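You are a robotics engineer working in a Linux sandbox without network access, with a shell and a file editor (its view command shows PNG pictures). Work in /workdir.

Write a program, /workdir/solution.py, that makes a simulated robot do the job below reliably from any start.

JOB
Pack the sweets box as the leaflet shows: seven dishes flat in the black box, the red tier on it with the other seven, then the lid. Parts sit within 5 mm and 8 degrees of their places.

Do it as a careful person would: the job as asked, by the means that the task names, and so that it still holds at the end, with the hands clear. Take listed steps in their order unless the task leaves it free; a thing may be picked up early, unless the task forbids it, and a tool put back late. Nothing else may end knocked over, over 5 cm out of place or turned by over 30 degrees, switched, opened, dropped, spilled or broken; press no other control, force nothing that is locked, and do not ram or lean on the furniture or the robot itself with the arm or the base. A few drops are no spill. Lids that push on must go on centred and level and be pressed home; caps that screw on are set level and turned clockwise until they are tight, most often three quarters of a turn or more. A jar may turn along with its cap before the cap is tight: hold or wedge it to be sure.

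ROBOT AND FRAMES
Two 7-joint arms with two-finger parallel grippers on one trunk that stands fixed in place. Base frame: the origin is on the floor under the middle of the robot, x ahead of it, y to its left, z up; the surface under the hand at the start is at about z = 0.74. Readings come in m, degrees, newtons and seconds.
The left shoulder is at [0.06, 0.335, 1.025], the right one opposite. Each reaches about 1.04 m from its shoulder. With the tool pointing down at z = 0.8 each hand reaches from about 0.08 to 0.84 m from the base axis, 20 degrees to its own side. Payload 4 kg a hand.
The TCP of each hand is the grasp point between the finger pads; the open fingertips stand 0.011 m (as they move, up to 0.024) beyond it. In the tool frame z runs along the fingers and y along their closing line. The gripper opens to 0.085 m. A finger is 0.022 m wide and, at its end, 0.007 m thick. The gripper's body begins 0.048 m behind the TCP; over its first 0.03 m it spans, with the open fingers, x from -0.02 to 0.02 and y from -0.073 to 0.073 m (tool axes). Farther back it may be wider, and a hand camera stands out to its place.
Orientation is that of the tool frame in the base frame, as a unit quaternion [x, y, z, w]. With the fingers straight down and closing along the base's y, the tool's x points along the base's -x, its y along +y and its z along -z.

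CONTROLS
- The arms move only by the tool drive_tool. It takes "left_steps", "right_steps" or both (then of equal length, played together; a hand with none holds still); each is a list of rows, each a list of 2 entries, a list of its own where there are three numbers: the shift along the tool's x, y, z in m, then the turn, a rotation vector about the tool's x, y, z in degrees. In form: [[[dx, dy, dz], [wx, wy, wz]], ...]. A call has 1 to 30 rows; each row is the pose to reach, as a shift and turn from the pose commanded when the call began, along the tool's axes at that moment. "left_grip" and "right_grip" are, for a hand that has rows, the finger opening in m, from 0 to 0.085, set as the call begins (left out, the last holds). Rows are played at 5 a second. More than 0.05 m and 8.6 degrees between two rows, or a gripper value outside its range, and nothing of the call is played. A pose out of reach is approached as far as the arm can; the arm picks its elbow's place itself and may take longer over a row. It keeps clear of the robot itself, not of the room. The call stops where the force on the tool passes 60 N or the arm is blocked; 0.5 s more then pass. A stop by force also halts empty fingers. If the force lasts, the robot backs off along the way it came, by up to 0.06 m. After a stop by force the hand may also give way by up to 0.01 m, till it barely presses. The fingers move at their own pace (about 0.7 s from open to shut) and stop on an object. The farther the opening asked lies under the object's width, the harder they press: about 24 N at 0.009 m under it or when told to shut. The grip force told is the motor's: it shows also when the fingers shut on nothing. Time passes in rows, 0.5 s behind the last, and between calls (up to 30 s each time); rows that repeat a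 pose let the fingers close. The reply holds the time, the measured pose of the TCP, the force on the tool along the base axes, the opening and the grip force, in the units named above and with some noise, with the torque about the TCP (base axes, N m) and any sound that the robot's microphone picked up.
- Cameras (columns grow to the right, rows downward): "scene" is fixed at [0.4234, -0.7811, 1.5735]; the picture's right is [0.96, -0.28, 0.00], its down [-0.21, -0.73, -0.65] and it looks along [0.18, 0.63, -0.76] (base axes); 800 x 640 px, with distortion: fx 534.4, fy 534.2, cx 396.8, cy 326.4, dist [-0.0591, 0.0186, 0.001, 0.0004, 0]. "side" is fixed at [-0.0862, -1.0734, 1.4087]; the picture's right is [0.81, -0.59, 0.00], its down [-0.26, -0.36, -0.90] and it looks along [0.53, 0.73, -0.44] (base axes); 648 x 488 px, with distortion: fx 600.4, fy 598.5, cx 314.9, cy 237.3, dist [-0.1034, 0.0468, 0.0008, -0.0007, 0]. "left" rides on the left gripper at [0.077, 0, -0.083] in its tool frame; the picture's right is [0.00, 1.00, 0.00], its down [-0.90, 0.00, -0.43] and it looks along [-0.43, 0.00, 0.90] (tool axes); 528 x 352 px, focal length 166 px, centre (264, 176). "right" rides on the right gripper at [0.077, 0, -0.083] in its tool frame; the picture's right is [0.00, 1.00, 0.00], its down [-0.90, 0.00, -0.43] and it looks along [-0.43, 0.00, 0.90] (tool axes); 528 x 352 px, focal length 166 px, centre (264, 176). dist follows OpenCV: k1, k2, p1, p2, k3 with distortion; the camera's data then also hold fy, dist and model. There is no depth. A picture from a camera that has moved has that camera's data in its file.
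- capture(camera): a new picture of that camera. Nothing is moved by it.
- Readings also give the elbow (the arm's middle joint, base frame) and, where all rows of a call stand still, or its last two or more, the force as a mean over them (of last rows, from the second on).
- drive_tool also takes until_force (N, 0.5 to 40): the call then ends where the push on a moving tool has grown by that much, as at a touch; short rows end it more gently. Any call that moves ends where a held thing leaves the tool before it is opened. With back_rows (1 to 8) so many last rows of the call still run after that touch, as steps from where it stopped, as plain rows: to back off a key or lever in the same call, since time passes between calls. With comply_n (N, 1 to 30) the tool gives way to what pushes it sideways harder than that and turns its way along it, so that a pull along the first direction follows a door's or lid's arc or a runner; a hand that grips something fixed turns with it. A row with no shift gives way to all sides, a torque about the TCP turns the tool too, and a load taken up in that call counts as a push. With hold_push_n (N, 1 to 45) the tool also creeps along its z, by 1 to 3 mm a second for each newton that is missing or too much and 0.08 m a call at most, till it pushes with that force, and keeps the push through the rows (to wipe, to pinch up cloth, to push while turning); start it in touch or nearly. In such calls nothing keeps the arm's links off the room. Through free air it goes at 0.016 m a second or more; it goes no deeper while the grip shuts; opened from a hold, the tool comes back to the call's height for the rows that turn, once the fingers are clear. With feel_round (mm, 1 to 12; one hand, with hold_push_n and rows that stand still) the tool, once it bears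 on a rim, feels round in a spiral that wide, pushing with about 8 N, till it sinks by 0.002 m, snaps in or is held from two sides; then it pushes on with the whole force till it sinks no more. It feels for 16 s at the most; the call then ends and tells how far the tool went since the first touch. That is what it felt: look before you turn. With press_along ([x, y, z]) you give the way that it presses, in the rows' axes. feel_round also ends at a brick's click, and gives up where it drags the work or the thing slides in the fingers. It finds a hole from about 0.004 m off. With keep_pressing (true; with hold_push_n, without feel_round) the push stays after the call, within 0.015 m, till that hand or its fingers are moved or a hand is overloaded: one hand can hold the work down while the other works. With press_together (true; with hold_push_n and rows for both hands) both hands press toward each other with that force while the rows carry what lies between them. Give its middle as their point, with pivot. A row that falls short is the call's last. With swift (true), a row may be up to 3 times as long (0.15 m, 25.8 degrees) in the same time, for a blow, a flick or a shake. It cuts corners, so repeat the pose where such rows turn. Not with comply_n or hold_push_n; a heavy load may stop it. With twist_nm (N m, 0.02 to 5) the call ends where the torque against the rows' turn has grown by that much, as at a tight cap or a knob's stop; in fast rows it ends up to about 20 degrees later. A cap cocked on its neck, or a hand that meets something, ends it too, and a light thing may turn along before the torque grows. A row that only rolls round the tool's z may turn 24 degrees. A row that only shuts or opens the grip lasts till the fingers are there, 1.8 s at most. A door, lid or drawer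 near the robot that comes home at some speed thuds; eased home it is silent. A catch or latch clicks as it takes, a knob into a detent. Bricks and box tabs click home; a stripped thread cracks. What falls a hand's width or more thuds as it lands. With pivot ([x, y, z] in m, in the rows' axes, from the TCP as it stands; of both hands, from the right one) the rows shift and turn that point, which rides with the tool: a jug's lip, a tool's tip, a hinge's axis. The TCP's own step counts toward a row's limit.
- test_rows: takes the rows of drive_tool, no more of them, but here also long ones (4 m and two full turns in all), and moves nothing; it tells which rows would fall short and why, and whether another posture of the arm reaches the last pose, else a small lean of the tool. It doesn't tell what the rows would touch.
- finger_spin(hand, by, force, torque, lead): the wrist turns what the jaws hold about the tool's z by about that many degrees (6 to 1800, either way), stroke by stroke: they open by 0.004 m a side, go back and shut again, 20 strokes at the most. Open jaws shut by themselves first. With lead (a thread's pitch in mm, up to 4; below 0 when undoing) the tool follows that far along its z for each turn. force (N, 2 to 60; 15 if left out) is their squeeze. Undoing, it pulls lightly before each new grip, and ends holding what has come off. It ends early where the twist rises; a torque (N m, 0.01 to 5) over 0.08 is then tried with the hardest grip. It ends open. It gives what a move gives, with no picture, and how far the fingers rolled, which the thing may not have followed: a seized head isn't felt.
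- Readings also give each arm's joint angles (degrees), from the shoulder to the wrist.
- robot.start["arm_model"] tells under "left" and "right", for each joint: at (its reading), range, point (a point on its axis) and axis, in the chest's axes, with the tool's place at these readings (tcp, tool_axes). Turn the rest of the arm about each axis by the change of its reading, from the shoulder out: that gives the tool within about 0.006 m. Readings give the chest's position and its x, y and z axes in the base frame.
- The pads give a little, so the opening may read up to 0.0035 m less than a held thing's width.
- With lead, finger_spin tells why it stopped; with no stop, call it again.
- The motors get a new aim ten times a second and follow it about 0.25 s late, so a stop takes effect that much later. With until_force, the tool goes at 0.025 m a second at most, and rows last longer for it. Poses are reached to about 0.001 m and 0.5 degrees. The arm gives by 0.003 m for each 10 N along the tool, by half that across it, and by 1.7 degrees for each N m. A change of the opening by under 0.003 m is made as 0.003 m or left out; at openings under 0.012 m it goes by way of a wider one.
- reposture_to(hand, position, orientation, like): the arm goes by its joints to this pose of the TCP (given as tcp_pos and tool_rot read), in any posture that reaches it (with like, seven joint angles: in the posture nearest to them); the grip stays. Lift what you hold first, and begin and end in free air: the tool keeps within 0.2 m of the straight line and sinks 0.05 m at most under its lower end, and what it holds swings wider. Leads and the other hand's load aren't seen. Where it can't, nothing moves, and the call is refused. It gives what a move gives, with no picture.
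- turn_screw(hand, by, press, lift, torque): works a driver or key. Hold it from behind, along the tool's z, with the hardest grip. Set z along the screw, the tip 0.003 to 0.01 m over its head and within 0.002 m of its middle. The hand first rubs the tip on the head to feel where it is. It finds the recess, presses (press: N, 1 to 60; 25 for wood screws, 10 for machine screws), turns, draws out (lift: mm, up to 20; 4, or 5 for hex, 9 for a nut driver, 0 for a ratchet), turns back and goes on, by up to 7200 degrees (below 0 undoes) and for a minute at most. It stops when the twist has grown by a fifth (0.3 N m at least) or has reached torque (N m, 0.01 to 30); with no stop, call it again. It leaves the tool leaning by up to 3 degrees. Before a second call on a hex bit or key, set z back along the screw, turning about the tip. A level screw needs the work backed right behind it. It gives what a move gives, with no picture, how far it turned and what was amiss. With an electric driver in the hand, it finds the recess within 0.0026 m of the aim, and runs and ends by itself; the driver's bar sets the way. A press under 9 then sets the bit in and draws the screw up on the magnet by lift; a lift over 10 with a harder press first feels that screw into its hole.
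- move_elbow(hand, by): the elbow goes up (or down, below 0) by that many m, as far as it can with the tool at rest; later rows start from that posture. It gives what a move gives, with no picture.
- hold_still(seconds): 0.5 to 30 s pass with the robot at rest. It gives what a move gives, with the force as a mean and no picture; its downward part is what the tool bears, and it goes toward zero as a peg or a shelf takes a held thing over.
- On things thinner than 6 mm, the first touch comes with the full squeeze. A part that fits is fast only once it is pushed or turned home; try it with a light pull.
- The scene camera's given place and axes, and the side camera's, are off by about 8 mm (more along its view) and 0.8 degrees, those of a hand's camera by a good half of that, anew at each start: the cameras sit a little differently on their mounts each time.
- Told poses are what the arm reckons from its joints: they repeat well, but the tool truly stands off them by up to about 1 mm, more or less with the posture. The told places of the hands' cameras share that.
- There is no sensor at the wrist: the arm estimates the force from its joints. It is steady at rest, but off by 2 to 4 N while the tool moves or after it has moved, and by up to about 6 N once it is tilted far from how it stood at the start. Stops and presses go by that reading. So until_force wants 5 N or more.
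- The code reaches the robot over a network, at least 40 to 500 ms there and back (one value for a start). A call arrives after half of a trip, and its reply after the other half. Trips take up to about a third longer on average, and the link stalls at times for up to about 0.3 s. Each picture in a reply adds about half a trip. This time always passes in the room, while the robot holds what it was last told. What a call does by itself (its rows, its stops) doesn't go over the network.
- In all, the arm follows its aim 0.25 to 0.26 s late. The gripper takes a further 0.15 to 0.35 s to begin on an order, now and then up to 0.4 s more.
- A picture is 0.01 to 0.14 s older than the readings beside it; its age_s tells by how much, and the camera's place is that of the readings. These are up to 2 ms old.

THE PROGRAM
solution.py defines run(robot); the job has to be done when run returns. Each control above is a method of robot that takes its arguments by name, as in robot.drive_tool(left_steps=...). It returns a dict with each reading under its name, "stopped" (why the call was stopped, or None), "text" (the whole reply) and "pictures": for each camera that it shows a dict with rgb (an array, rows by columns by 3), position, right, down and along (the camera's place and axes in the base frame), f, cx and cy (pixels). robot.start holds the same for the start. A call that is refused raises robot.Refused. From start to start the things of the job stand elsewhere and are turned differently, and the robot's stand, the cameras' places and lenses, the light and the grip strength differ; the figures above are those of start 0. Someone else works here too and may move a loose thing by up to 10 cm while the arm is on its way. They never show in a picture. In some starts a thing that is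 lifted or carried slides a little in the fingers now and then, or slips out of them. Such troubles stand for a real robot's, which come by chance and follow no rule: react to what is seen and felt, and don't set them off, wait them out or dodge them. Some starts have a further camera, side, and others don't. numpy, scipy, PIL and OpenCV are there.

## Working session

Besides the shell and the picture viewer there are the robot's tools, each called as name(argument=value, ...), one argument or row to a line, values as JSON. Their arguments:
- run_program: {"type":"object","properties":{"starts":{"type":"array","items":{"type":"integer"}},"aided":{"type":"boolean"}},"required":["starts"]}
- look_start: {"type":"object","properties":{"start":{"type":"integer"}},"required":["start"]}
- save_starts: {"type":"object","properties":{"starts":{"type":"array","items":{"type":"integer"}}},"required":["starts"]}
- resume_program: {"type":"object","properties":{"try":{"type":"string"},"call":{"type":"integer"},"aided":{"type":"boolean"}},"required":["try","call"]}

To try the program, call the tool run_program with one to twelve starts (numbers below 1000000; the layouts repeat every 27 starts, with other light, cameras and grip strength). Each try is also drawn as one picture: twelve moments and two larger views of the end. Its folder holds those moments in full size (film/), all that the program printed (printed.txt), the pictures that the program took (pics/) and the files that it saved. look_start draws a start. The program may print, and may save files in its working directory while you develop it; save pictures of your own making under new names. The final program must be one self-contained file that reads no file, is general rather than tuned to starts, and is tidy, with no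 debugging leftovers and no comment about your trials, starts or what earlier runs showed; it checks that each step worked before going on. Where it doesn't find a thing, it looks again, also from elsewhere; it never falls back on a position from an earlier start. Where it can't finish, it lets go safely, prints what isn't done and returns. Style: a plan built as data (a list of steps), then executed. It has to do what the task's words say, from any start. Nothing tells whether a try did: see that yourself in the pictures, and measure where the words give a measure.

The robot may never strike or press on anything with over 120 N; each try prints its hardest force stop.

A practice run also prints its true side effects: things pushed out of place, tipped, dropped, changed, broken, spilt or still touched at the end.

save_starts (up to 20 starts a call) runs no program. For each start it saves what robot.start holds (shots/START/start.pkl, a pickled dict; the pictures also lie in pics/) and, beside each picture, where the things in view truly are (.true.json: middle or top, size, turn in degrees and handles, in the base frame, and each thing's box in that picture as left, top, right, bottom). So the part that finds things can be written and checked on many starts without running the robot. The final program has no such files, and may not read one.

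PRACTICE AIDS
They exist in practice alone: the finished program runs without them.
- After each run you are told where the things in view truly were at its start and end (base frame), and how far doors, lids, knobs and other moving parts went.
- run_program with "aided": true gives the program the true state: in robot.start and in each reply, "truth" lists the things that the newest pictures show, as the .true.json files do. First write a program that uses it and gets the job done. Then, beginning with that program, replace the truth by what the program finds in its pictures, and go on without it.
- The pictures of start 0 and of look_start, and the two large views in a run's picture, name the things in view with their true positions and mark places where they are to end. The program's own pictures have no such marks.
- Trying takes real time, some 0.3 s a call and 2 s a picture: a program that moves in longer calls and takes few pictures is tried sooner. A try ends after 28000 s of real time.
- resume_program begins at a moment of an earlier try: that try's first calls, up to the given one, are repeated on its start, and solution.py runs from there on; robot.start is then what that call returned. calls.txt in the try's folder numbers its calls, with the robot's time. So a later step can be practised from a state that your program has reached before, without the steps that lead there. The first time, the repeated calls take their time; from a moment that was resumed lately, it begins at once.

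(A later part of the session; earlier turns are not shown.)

```bash
cd /workdir; cat dev/p1_model.py dev/p2_vision.py
```

```text
"""Pack the sweets box: a tangram of dishes, the red tier, a flower of dishes, the lid.

Every part is found and measured with the hand cameras by fitting the edges of its model to the
pictures. Lengths are in metres, angles in degrees unless a name says otherwise.
"""
import contextlib
import copy
import functools
import itertools
from dataclasses import dataclass, field, replace

import cv2
import numpy as np
from scipy.optimize import least_squares
from scipy.spatial.transform import Rotation

# ---------------------------------------------------------------- rigid motions

UP = np.array([0.0, 0.0, 1.0])


def turn(rotvec):
    """Rotation matrix of a rotation vector in radians."""
    return cv2.Rodrigues(np.asarray(rotvec, float))[0]


def rotvec(rot):
    return Rotation.from_matrix(rot).as_rotvec()


def rot_z(degrees):
    return turn(UP * np.radians(degrees))


def frame(position, rot=np.eye(3)):
    pose = np.eye(4)
    pose[:3, :3], pose[:3, 3] = rot, position
    return pose


def flat(x, y, z, yaw):
    return frame([x, y, z], rot_z(yaw))


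def inverse(pose):
    return frame(-pose[:3, :3].T @ pose[:3, 3], pose[:3, :3].T)


def apply(pose, points):
    return np.asarray(points) @ pose[:3, :3].T + pose[:3, 3]


def shifted(pose, by):
    return frame(pose[:3, 3] + by, pose[:3, :3])


def lifted(pose, z):
    return shifted(pose, UP * max(z - pose[2, 3], 0))


def nudged(pose, step):
    """The pose shifted by step[:3] and turned about its own origin by step[3:] (base axes, radians)."""
    return frame(pose[:3, 3] + step[:3], turn(step[3:]) @ pose[:3, :3])


def yaw_of(pose):
    return np.degrees(np.arctan2(pose[..., 1, 0] - pose[..., 0, 1], pose[..., 0, 0] + pose[..., 1, 1]))


def slide(before, after):
    """The level motion that leads from one pose to the other."""
    return flat(*after[:2, 3], 0, yaw_of(after)) @ inverse(flat(*before[:2, 3], 0, yaw_of(before)))


def tilt_of(pose):
    return np.degrees(np.arccos(np.clip(pose[2, 2], -1, 1)))


def wrap(angle, period=360.0):
    return (angle + period / 2) % period - period / 2


def unit(vectors):
    return vectors / np.maximum(np.linalg.norm(vectors, axis=-1, keepdims=True), 1e-12)


# ---------------------------------------------------------------- the parts and the leaflet

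TABLE = 0.74
PATTERN = 0.086
DISH_GAP, DISH_HEIGHT, DISH_RIM = 0.001, 0.0275, 0.004
DISH_CHAMFER, KNOB_RADIUS, KNOB_TOP = 0.0032, 0.0079, 0.0436
BOX_HALF, BOX_HEIGHT, BOX_WALL, BOX_RIM, BOX_FLOOR = 0.0915, 0.058, 0.006, 0.0045, 0.006
FOOT = 0.006
LID_TOP, LID_KNOB_RADIUS, LID_KNOB_TOP = 0.0114, 0.0147, 0.0378

HEX_X, HEX_Y = 0.54, 0.54 * np.sqrt(0.75)
TANGRAM = [("red", [(-1, 1), (0, 0), (1, 1)]),
           ("red", [(-1, -1), (0, 0), (-1, 1)]),
           ("green", [(1, 0), (0, -1), (1, -1)]),
           ("blue", [(-1, -1), (0, -1), (0.5, -0.5), (-0.5, -0.5)]),
           ("yellow", [(1, 1), (0.5, 0.5), (1, 0)]),
           ("white", [(0, 0), (0.5, -0.5), (1, 0), (0.5, 0.5)]),
           ("yellow", [(0.5, -0.5), (0, 0), (-0.5, -0.5)])]
FLOWER = [("purple", [(-1, 1), (-1, 0), (-HEX_X, 0), (-HEX_X / 2, HEX_Y), (-0.5, 1)]),
          ("teal", [(1, 1), (0.5, 1), (HEX_X / 2, HEX_Y), (HEX_X, 0), (1, 0)]),
          ("purple", [(1, -1), (1, 0), (HEX_X, 0), (HEX_X / 2, -HEX_Y), (0.5, -1)]),
          ("teal", [(-1, -1), (-0.5, -1), (-HEX_X / 2, -HEX_Y), (-HEX_X, 0), (-1, 0)]),
          ("pink", [(0.5, 1), (-0.5, 1), (-HEX_X / 2, HEX_Y), (HEX_X / 2, HEX_Y)]),
          ("pink", [(-0.5, -1), (0.5, -1), (HEX_X / 2, -HEX_Y), (-HEX_X / 2, -HEX_Y)]),
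          ("orange", [(HEX_X * np.cos(a), HEX_X * np.sin(a)) for a in np.radians(range(0, 360, 60))])]
SYMMETRY = {"blue": 2, "white": 4, "orange": 6, "box": 4, "tier": 4, "lid": 4}

OUTER, INNER, BOTTOM, KNOB = range(4)


def outward(polygon):
    """Outward normals of the sides of an anticlockwise polygon."""
    sides = unit(np.roll(polygon, -1, 0) - polygon)
    return np.column_stack([sides[:, 1], -sides[:, 0]])


def inset(polygon, by):
    after = outward(polygon)
    before = np.roll(after, 1, 0)
    return polygon - by * (before + after) / (1 + np.sum(before * after, 1, keepdims=True))


def square(half):
    return half * np.array([(-1.0, -1), (1, -1), (1, 1), (-1, 1)])


def circle(radius, corners=16):
    angles = np.arange(corners) * 2 * np.pi / corners
    return radius * np.column_stack([np.cos(angles), np.sin(angles)])


def at_height(points, z):
    return np.column_stack([points, np.full(len(points), z)])


def footprint(points):
    """The convex polygon round the points as seen from above."""
    return cv2.convexHull(np.float32(points)[:, :2].copy())[:, 0]


def gap(first, second):
    """About how far two convex polygons lie apart; below zero, how deep they overlap."""
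    ways = np.vstack([outward(first), -outward(second)]).T
    return ((second @ ways).min(0) - (first @ ways).max(0)).max()


class Solid:
    """An upright convex prism."""

    def __init__(self, polygon, low, high):
        normals = outward(polygon)
        self.normals = np.vstack([at_height(normals, 0), UP, -UP])
        self.offsets = np.r_[np.sum(normals * polygon, 1), high, -low]
        self.polygon, self.low, self.high = polygon, low, high
        self.corners = np.vstack([at_height(polygon, low), at_height(polygon, high)])

    def skin(self, spacing):
        """Points all over the surface."""
        ring = np.vstack([np.linspace(start, end, int(np.linalg.norm(end - start) / spacing) + 1, endpoint=False)
                          for start, end in zip(self.polygon, np.roll(self.polygon, -1, 0))])
        levels = np.linspace(self.low, self.high, int((self.high - self.low) / spacing) + 2)
        inner = (ring[::2] + self.polygon.mean(0)) / 2
        return np.vstack([at_height(ring, z) for z in levels] + [at_height(inner, z) for z in (self.low, self.high)])

    def depth(self, points):
        """How deep the points lie inside; below zero, about how far outside."""
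        return (self.offsets - points @ self.normals.T).min(-1)

    def plan_depth(self, points):
        """The same as seen from above."""
        return (self.offsets[:-2] - points @ self.normals[:-2].T).min(-1)

    def blocks(self, eye, points, margin):
        """Which of the sight lines from the eye to the points pass through the solid grown by the margin."""
        room = self.offsets + margin - self.normals @ eye
        rate = (points - eye) @ self.normals.T
        cut = room / np.where(np.abs(rate) < 1e-12, 1e-12, rate)
        enter = np.where(rate < 0, cut, 0).max(1)
        leave = np.where(rate >= 0, cut, 1).min(1)
        return np.maximum(enter, 0) < np.minimum(leave, 1)


class Shape:
    """The model of one kind of part: convex solids, and points along the edges that show in pictures."""

    def __init__(self, name, outline, top, handle):
        self.name, self.outline, self.top = name, outline, top
        self.handle, self.opening = handle, handle + 0.008
        self.period = 360.0 / SYMMETRY.get(name, 1)
        self.radius, self.dish = np.linalg.norm(outline, axis=1).max(), name not in ("box", "tier", "lid")
        self.solids = []
        self.points, self.tangents, self.sides = np.zeros((3, 0, 3))
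        self.edges, self.wires = np.zeros(0, int), np.zeros((0, 4, 3), np.float32)

    def add_points(self, points, tangent, side, edge):
        count = len(points)
        self.points = np.vstack([self.points, points])
        self.tangents = np.vstack([self.tangents, np.tile(tangent, (count, 1))])
        self.sides = np.vstack([self.sides, np.tile(side, (count, 1))])
        self.edges = np.r_[self.edges, np.full(count, edge)]

    def add_ring(self, polygon, z, edge, spacing, spare):
        """Points round a level polygon; 'sides' are the normals of the upright faces that meet there."""
        for start, end, normal in zip(polygon, np.roll(polygon, -1, 0), outward(polygon)):
            length = np.linalg.norm(end - start)
            count = max(1, int((length - 2 * spare) / spacing))
            along = spare + (np.arange(count) + 0.5) * (length - 2 * spare) / count
            tangent = (end - start) / length
            side = -normal if edge == INNER else normal
            self.add_points(at_height(start + along[:, None] * tangent, z), [*tangent, 0], [*side, 0], edge)

    def add_wires(self, polygon, high, low=None):
        """The edges of a prism, or of an opening in its top: both ends and the normals of the faces left and right."""
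        sides, top = at_height(outward(polygon), 0), at_height(polygon, high)
        for k, side in enumerate(np.roll(sides, 1, 0)):
            start, end = top[k - 1], top[k]
            if low is None:
                wires = [(end, start, UP, 0 * UP)]
            else:
                down = (low - high) * UP
                wires = [(start, end, UP, side), (end + down, end, side, sides[k]), (start + down, end + down, side, -UP)]
                wires = wires[:2] if low >= self.top else wires
            self.wires = np.vstack([self.wires, np.float32(wires)])


def dish_shape(name, outline):
    shape = Shape(name, outline, DISH_HEIGHT, 2 * KNOB_RADIUS)
    shape.solids = [Solid(outline, 0, DISH_HEIGHT), Solid(circle(KNOB_RADIUS, 8), DISH_HEIGHT, KNOB_TOP)]
    shape.add_ring(outline, DISH_HEIGHT, OUTER, 0.0025, 0.005)
    shape.add_ring(inset(outline, DISH_RIM), DISH_HEIGHT, INNER, 0.0025, 0.003)
    shape.add_ring(outline, DISH_CHAMFER, BOTTOM, 0.005, 0.005)
    shape.add_ring(circle(KNOB_RADIUS), KNOB_TOP, KNOB, 1, 0)
    shape.add_wires(inset(outline, 0.0005), DISH_HEIGHT, 0.001)
    shape.add_wires(inset(outline, DISH_RIM), DISH_HEIGHT)
    shape.add_wires(circle(KNOB_RADIUS, 6), KNOB_TOP, DISH_HEIGHT)
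    return shape


def tray_shape(name, foot):
    top = foot + BOX_HEIGHT
    outer, inner = square(BOX_HALF), square(BOX_HALF - BOX_WALL)
    shape = Shape(name, outer, top, BOX_WALL)
    shape.solids = [Solid(np.array([outer[k - 1], outer[k], inner[k], inner[k - 1]]), foot, top) for k in range(4)]
    shape.solids.append(Solid(outer, foot, foot + BOX_FLOOR))
    shape.add_ring(outer, top, OUTER, 0.004, 0.004)
    shape.add_ring(square(BOX_HALF - BOX_RIM), top, INNER, 0.004, 0.004)
    shape.add_ring(outer, foot + 0.0006, BOTTOM, 0.006, 0.004)
    shape.add_wires(outer, top, foot)
    shape.add_wires(square(BOX_HALF - BOX_RIM), top)
    return shape


def lid_shape():
    shape = Shape("lid", square(BOX_HALF), LID_TOP, 2 * LID_KNOB_RADIUS)
    shape.solids = [Solid(shape.outline, FOOT, LID_TOP), Solid(circle(LID_KNOB_RADIUS, 8), LID_TOP, LID_KNOB_TOP)]
    shape.add_ring(shape.outline, LID_TOP, OUTER, 0.004, 0.004)
    shape.add_ring(shape.outline, FOOT, BOTTOM, 0.004, 0.004)
    shape.add_ring(circle(LID_KNOB_RADIUS, 24), LID_KNOB_TOP, KNOB, 1, 0)
    shape.add_wires(shape.outline, LID_TOP, FOOT)
    return shape


def heading(vector):
    return np.degrees(np.arctan2(vector[1], vector[0]))


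def read_pattern(pattern, floor, shapes):
    """The places (kind, pose in the tray) of a pattern's dishes; adds each new kind to the shapes."""
    places = []
    for name, corners in pattern:
        tile = PATTERN * np.array(corners, float)
        middle = tile.mean(0)
        outline = inset(tile, DISH_GAP) - middle
        if name not in shapes:
            shapes[name] = dish_shape(name, outline)
        first = shapes[name].outline
        places.append((name, flat(*middle, floor, heading(outline[1] - outline[0]) - heading(first[1] - first[0]))))
    return places


SHAPES = {"box": tray_shape("box", 0), "tier": tray_shape("tier", FOOT), "lid": lid_shape()}
PLACES = {"box": read_pattern(TANGRAM, BOX_FLOOR, SHAPES), "tier": read_pattern(FLOWER, FOOT + BOX_FLOOR, SHAPES)}


@dataclass(eq=False)
class Part:
    """A real part: its model, its pose (origin under its middle or its knob) and the tray that bears it.

    While the part is lost it has no pose, and 'last' tells where it was.
    """
    shape: Shape
    pose: np.ndarray = None
    tray: "Part" = None
    last: np.ndarray = None

    @property
    def name(self):
        return self.shape.name

    @property
    def middle(self):
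        return apply(self.pose, UP * self.shape.top / 2)

    @property
    def astray(self):
        return self.pose is None and self.last is not None

    def solids(self):
        return [(self.pose, solid) for solid in self.shape.solids]

    def corners(self):
        return apply(self.pose, np.vstack([solid.corners for solid in self.shape.solids]))

    def lose(self):
        if self.pose is not None:
            self.last, self.pose = self.pose, None

    def turns(self, pose):
        """The poses that look the same as this one for a part of this shape."""
        return [pose @ flat(0, 0, 0, yaw) for yaw in np.arange(0, 359, self.shape.period)]


def all_parts():
    dishes = [name for places in PLACES.values() for name, _ in places]
    return [Part(SHAPES[name]) for name in ["box", "tier", "lid", *dishes]]


# ---------------------------------------------------------------- the gripper

ALONG_X = frame([0, 0, 0], np.array([[0.0, 0, 1], [1, 0, 0], [0, 1, 0]]))
CAMERA_BODY = Solid(np.array([(0.02, -0.046), (0.1, -0.046), (0.1, 0.046), (0.02, 0.046)]), -0.13, -0.072)
WRIST_BODY = Solid(circle(0.048, 8), -0.2, -0.1)


def fingertip(opening):
    """How far the fingertips stand beyond the TCP."""
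    return np.interp(opening, [0.015, 0.035, 0.06, 0.085], [0.0245, 0.0235, 0.019, 0.011])


def gripper_solids(opening):
    """The fingers, their links and the gripper's body, as (pose in the tool frame, solid)."""
    y, z = opening / 2, fingertip(opening)
    sections = [(0.011, [(y, z), (y, z - 0.04), (y + 0.014, z - 0.04), (y + 0.012, z - 0.012), (y + 0.007, z)]),
                (0.0135, [(y, z - 0.04), (y, z - 0.06), (y + 0.035, z - 0.06), (y + 0.035, z - 0.048),
                          (y + 0.016, z - 0.04)]),
                (0.0195, [(y + 0.001, z - 0.052), (0.007, -0.075), (0.022, -0.075), (y + 0.017, z - 0.052)]),
                (0.0135, [(y + 0.018, z - 0.048), (0.03, -0.095), (0.076, -0.095), (0.076, -0.072),
                          (y + 0.035, z - 0.048)])]
    solids = [Solid(np.array([(-0.045, -0.12), (0.045, -0.12), (0.035, -0.052), (-0.035, -0.052)]), -0.022, 0.022)]
    for half, section in sections:
        section = np.array(section)
        solids += [Solid(section, -half, half), Solid((section * [-1, 1])[::-1], -half, half)]
    return [(ALONG_X, solid) for solid in solids]


# ---------------------------------------------------------------- seeing

HUES = {"red": 4, "green": 115, "blue": 214, "yellow": 45, "purple": 272, "teal": 176, "pink": 348, "orange": 26,
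        "tier": 3, "lid": 3, "gold": 45}
OPPONENT = np.array([[1 / 3, 1 / 3, 1 / 3], [2 / 3, -1 / 3, -1 / 3], [0, 0.577, -0.577]], np.float32)
PROFILE_STEP = 0.5


def ramp(value, low, high):
    return np.clip((value - low) / (high - low), 0, 1)


@dataclass(eq=False)
class Mount:
    """How a hand camera truly sits, against where it is told to be."""
< truncated lines 377-483 >
...des), 1))[:, None]
        local = across @ camera[:3, :3]
        normals = unit(local[:, :2])
        gains = across * (view.focal / depth / np.maximum(np.linalg.norm(local[:, :2], axis=1), 1e-6))[:, None]
        wall = np.abs(gains @ up) * (shape.top - shape.points[:, 2].min())
        clear = np.where(slant > 0, wall > 3, shape.edges != BOTTOM) | (shape.edges == INNER) | (shape.edges == KNOB)
        black_on_black = (part.name == "box") & (shape.edges == OUTER) & (slant > 0)
        keep = np.flatnonzero(clear & ~black_on_black & (rays @ up > 0.2))
        lifted = points[keep] + 0.002 * rays[keep] + 0.001 * (sides[keep] + up)
        keep = keep[view.shows(lifted, others)]
        self.view, self.part, self.index = view, part, keep
        self.pixels, self.normals, self.gains, self.facing = pixels[keep], normals[keep], gains[keep], slant[keep] > 0
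        self.steps = np.arange(-reach, reach + 1e-6, PROFILE_STEP)
        self.peaks = np.zeros((3, len(keep), len(self.steps)))
        if len(keep):
            self.find_peaks()

    def find_peaks(self):
        """Along each point's normal: where the colour changes fastest, how like the edge sought, and the contrast."""
        pad = 5
        steps = self.steps[0] + PROFILE_STEP * np.arange(-pad, len(self.steps) + pad)
        line = self.pixels[:, None] + steps[None, :, None] * self.normals[:, None]
        aside = self.normals[:, None, ::-1] * [1, -1]
        colours = sum(self.view.sample(line + k * aside) for k in (-1.2, 0, 1.2)) / 3

        def ahead(by):
            return colours[:, pad - 1 + by:colours.shape[1] - pad + 1 + by]

        slope = (ahead(1) - ahead(-1)) * 0.4 + (ahead(2) - ahead(-2)) * 0.3
        size, fit = np.linalg.norm(slope, axis=-1) + 1e-6, np.zeros(slope.shape[:2])
        name, edges = self.part.name, self.part.shape.edges[self.index]
        for edge in np.unique(edges):
            rows = edges == edge
            colour = "gold" if (name, edge) == ("lid", KNOB) else name
            fit[rows] = (edge_sense(colour, edge, self.facing[rows, None], np.moveaxis(slope[rows], -1, 0) / size[rows])
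                         * (0.2 + 0.8 * likeness(colour, ahead(3)[rows])))
        before, here, after = size[:, :-2], size[:, 1:-1], size[:, 2:]
        top = (here >= before) & (here > after)
        exact = 0.5 * (before - after) / np.minimum(before - 2 * here + after, -1e-9)
        self.peaks[0] = self.steps + PROFILE_STEP * np.clip(exact, -0.5, 0.5)
        self.peaks[1] = top * fit[:, 1:-1] * strength(here)
        inside, outside = ahead(3)[:, 1:-1, 0], ahead(-3)[:, 1:-1, 0]
        self.peaks[2] = (inside - outside) / (np.abs(inside + outside) + 0.02)

    def points(self):
        return apply(self.part.pose, self.part.shape.points[self.index])

    def match(self, width):
        """For each point: how far (pixels) the likeliest edge lies from it now, the match's weight and its contrast."""
        moved = np.sum((self.view.project(self.points())[0] - self.pixels) * self.normals, 1)
        misses = self.peaks[0] - moved[:, None]
        weights = self.peaks[1] * np.exp(-0.5 * (misses / width) ** 2)
        best = weights.argmax(1)[:, None]
        return [np.take_along_axis(table, best, 1)[:, 0] for table in (misses, weights, self.peaks[2])]

    def jacobian(self, pivot):
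        """Pixels along the normals for a shift of the part and for its turn about the pivot."""
        return np.hstack([self.gains, np.cross(self.points() - pivot, self.gains)])

    def rate(self, trials, width):
        """The summed edge strength that the points would meet after each trial step of the part."""
        spread = np.exp(-0.5 * ((self.steps[:, None] - self.steps) / width) ** 2)
        table = np.pad((self.peaks[1][:, :, None] * spread).max(1), ((0, 0), (1, 1))).astype(np.float32)
        moved = trials.astype(np.float32) @ self.jacobian(self.part.pose[:3, 3]).T.astype(np.float32)
        cells = np.clip(np.rint((moved - self.steps[0]) / PROFILE_STEP + 1), 0, table.shape[1] - 1).astype(np.int32)
        return table[np.arange(len(table)), cells].sum(1)


def obstacles(parts, but=None):
    return [solid for part in parts if part is not but and part.pose is not None for solid in part.solids()]


def spread(shift, height, lean, yaw):
    """How far a pose may be off along and about the base axes: a matrix of standard deviations, from mm and degrees."""
    return np.diag(np.r_[np.array([shift, shift, height]) / 1000, np.radians([lean, lean, yaw])])


def spread_about(pivot, origin, shifts, turns):
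    """The same for a pose at the origin that is off along and about the axes of another frame."""
    rot = pivot[:3, :3]
    lever = np.cross(rot.T, origin - pivot[:3, 3]).T
    return np.block([[rot, lever], [0 * rot, rot]]) * np.r_[np.array(shifts) / 1000, np.radians(turns)]


RESTING, ARM_SLACK, MOUNT_SPREAD = spread(50, 0.4, 0.1, 50), spread(0.6, 0.4, 0.08, 0.06), spread(6, 12, 0.7, 0.7)
EDGE_NOISE, BLEED = np.array([0.7, 0.7, 1.5, 0.9]), 0.5
DRAWS = np.random.default_rng(0).standard_normal((12000, 6))


def difference(pose, reference):
    return np.r_[pose[:3, 3] - reference[:3, 3], rotvec(pose[:3, :3] @ reference[:3, :3].T)]


def search(views, part, others, shift, angle):
    """Slide and turn the part on its support, within these bounds, to where its edges meet the most edges."""
    for _ in range(2):
        step = max(shift / 9, 0.0004)
        shifts = np.arange(-shift, shift + 1e-9, step)
        angles = np.radians(angle) * np.linspace(-1, 1, 2 * int(min(10, 1 + np.radians(angle) * part.shape.radius / step)) + 1)
        trials = np.zeros((len(shifts) ** 2 * len(angles), 6))
        trials[:, [0, 1, 5]] = list(itertools.product(shifts, shifts, angles))
        rates = -1e-3 * np.linalg.norm(trials, axis=1)
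        for view in views:
            scale = view.focal / max(view.project(part.pose[:3, 3] + UP * part.shape.top)[1], 0.08)
            reach = min(40.0, np.ceil(3 + scale * (1.4 * shift + np.radians(angle) * part.shape.radius)))
            evidence = Evidence(view, part, others, reach)
            if len(evidence.index):
                rates = rates + evidence.rate(trials, max(0.7, 0.6 * step * scale))
        part.pose = nudged(part.pose, trials[rates.argmax()])
        shift, angle = min(shift, 2.5 * step), min(angle, max(2.0, angle / 3))
        if shift < 0.002:
            break


def explore(views, part, others, expected, prior):
    """Try poses all over the prior's spread, then ever nearer to the best of them."""
    for scale in (1, 0.4, 0.15):
        trials = scale * DRAWS @ prior.T
        rates = -0.3 * np.sum(np.linalg.solve(prior, (difference(part.pose, expected) + trials).T) ** 2, 0)
        for view in views:
            evidence = Evidence(view, part, others, np.ceil(3 + 24 * scale))
            if len(evidence.index):
                rates += evidence.rate(trials, 0.6 + scale)
        part.pose = nudged(part.pose, trials[rates.argmax()])


def adjust(views, priors, parts, mounts=(), widths=(1.5, 0.8)):
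    """Least-squares fit of poses to the pictures' edges; returns each fitted part's fit.

    priors maps each part to be fitted to (expected pose, its spread); the other parts only hide edges.
    The mounts given are fitted too, and so is the width by which bright faces bleed into dark ones.
    """
    blocks = [*priors, *mounts, *(views if len(views) > 1 else [])]
    column = {block: slice(6 * k, 6 * k + 6) for k, block in enumerate(blocks)}
    size, last = 6 * len(blocks) + 1, slice(-1, None)
    for width in widths:
        found = [Evidence(view, part, obstacles(parts, part), 2 + 2 * np.ceil(width))
                 for view in views for part in priors]
        found = [evidence for evidence in found if len(evidence.index)]
        for _ in range(4):
            normal, pull = np.zeros((size, size)), np.zeros(size)
            normal[-1, -1] = BLEED ** -2
            for block in blocks:
                if block in priors:
                    off, root = difference(block.pose, priors[block][0]), priors[block][1]
                elif block in mounts:
                    off, root = difference(block.pose, np.eye(4)), MOUNT_SPREAD
                else:
                    off, root = block.slack, ARM_SLACK
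                normal[column[block], column[block]] = firmness = np.linalg.inv(root @ root.T)
                pull[column[block]] = -firmness @ off
            for evidence in found:
                misses, weights, contrasts = evidence.match(width)
                view = evidence.view
                by_camera = -evidence.jacobian(view.pose[:3, 3])
                terms = [(evidence.part, evidence.jacobian(evidence.part.pose[:3, 3])), (view, by_camera),
                         (view.mount, by_camera @ np.kron(np.eye(2), view.told[:3, :3]))]
                terms = [(column[block], jacobian) for block, jacobian in terms if block in column]
                terms.append((last, contrasts[:, None]))
                for rows, first in terms:
                    weighted = first.T * weights / EDGE_NOISE[evidence.part.shape.edges[evidence.index]] ** 2
                    pull[rows] += weighted @ misses
                    for columns, second in terms:
                        normal[rows, columns] += weighted @ second
            step = np.linalg.solve(normal, pull)
            for block in blocks:
                if isinstance(block, View):
                    block.slack = block.slack + step[column[block]]
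                else:
                    block.pose = nudged(block.pose, step[column[block]])
    sigmas = np.sqrt(np.diag(np.linalg.inv(normal)))
    return {part: Fit(sum(evidence.match(1.0)[1].sum() for evidence in found if evidence.part is part),
                      sum(len(evidence.index) for evidence in found if evidence.part is part), sigmas[column[part]])
            for part in priors}


@dataclass
class Fit:
    weight: float
    count: int
    sigmas: np.ndarray

    @property
    def share(self):
        return self.weight / max(self.count, 25)

    @property
    def sharp(self):
        """Whether the edges run enough ways to fix the part's place."""
        return self.sigmas[:2].max() < 0.0008


class Overhead:
    """A picture laid onto a level plane, with how its colours change in each direction."""
    CELL, TURNS, MARGIN = 0.002, 24, 68

    def __init__(self, view, around, within, z):
        self.cells = int(2 * within / self.CELL)
        self.corner = np.asarray(around[:2]) - within
        steps = self.CELL * np.arange(-self.MARGIN, self.cells + self.MARGIN)
        x, y = np.meshgrid(self.corner[0] + steps, self.corner[1] + steps, indexing="ij")
        points = np.dstack([x, y, np.full_like(x, z)])
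        self.image = view.sample(np.clip(view.project(points)[0], -10, 2000))
        coarse = points[2::4, 2::4]
        shown = view.shows(coarse.reshape(-1, 3)).reshape(coarse.shape[:2]).astype(np.float32)
        self.shown = cv2.resize(shown, x.shape)
        self.to_camera = (view.pose[:3, 3] - points)[..., :2].astype(np.float32)

    def changes(self):
        """For each direction: where it faces the camera, the colour's change against it, and how sharp that is."""
        slopes = [cv2.Sobel(self.image, cv2.CV_32F, dx, 1 - dx, scale=1 / 8) for dx in (0, 1)]
        steepest = sum(np.einsum("ijk,ijk->ij", slope, slope) for slope in slopes) + 1e-9
        for angle in np.arange(self.TURNS) * 2 * np.pi / self.TURNS:
            side = np.array([np.cos(angle), np.sin(angle)], np.float32)
            slope = -side[0] * slopes[0] - side[1] * slopes[1]
            size = np.sqrt(np.einsum("ijk,ijk->ij", slope, slope)) + 1e-6
            sharp = strength(size) * (size ** 2 / steepest) ** 2 * self.shown
            yield side, self.to_camera @ side > 0, cv2.split(slope / size[..., None]), sharp

    def directions(self):
        return list(self.changes())

    def responses(self, colour, edge):
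        """For each direction of an edge's upright face: how much each cell looks like that edge."""
        like, unseen = 0.15 + 0.85 * likeness(colour, self.image), 0.2 * (1 - self.shown)
        maps = []
        for side, facing, change, sharp in self.directions:
            response = edge_sense(colour, edge, facing, change) * slid(like, side) * sharp
            maps.append((response * facing if edge == BOTTOM else response) + unseen)
        return maps

    def borders(self, colour):
        """For each outward direction: how much each cell looks like the border of a patch of that colour."""
        like, maps = likeness(colour, self.image, 19), []
        if colour == "pink":
            like *= ramp(np.hypot(self.image[..., 1], self.image[..., 2]) / (np.abs(self.image[..., 0]) + 0.01), 0.55, 0.38)
        for side, facing, change, sharp in self.changes():
            inside = slid(like, 1.3 * side)
            gain = inside - slid(like, -1.5 * side)
            sense = edge_sense(colour, OUTER, facing, change) * ramp(gain, -0.2, -0.03)
            sense = np.maximum(sense, 0.6 if colour == "white" else ramp(gain, 0.2, 0.6))
            maps.append(sense * ramp(inside, 0.1, 0.8) * sharp)
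        return maps


def slid(image, by):
    return cv2.warpAffine(image, np.float32([[1, 0, by[1]], [0, 1, by[0]]]), image.shape)


def propose(overhead, shape, base, count):
    """The likeliest poses of a level part that stands at the base height; overhead(z) gives the picture at a height."""
    rims = {"box": [OUTER], "tier": [OUTER], "lid": [OUTER]}.get(shape.name, [OUTER, INNER])
    plane = overhead(base + shape.top)
    maps = dict.fromkeys(rims, plane.responses(shape.name, OUTER))
    if shape.name in PLACES:
        maps[BOTTOM] = overhead(base + shape.points[:, 2].min()).responses(shape.name, BOTTOM)
    chosen = np.flatnonzero(np.isin(shape.edges, list(maps)))
    chosen = chosen[::max(1, len(chosen) // 50)]
    best, best_yaw = np.zeros((2, plane.cells, plane.cells), np.float32)
    for yaw in np.arange(0, shape.period, min(6, np.degrees(0.004 / shape.radius))):
        rot = rot_z(yaw)
        cells = np.rint(shape.points[chosen] @ rot.T / plane.CELL).astype(int) + plane.MARGIN
        sides = shape.sides[chosen] @ rot.T
        turns = np.rint(np.arctan2(sides[:, 1], sides[:, 0]) / (2 * np.pi) * plane.TURNS).astype(int) % plane.TURNS
        total = np.zeros_like(best)
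        for edge, direction, (i, j, _) in zip(shape.edges[chosen], turns, cells):
            total += maps[edge][direction][i:i + plane.cells, j:j + plane.cells]
        best_yaw[total > best] = yaw
        np.maximum(best, total, out=best)
    poses = []
    while len(poses) < count and best.max() > 0.26 * len(chosen):
        i, j = np.unravel_index(best.argmax(), best.shape)
        poses.append(flat(*(plane.corner + plane.CELL * np.array([i, j])), base, best_yaw[i, j]))
        best[max(0, i - 6):i + 7, max(0, j - 6):j + 7] = 0
    return poses
```

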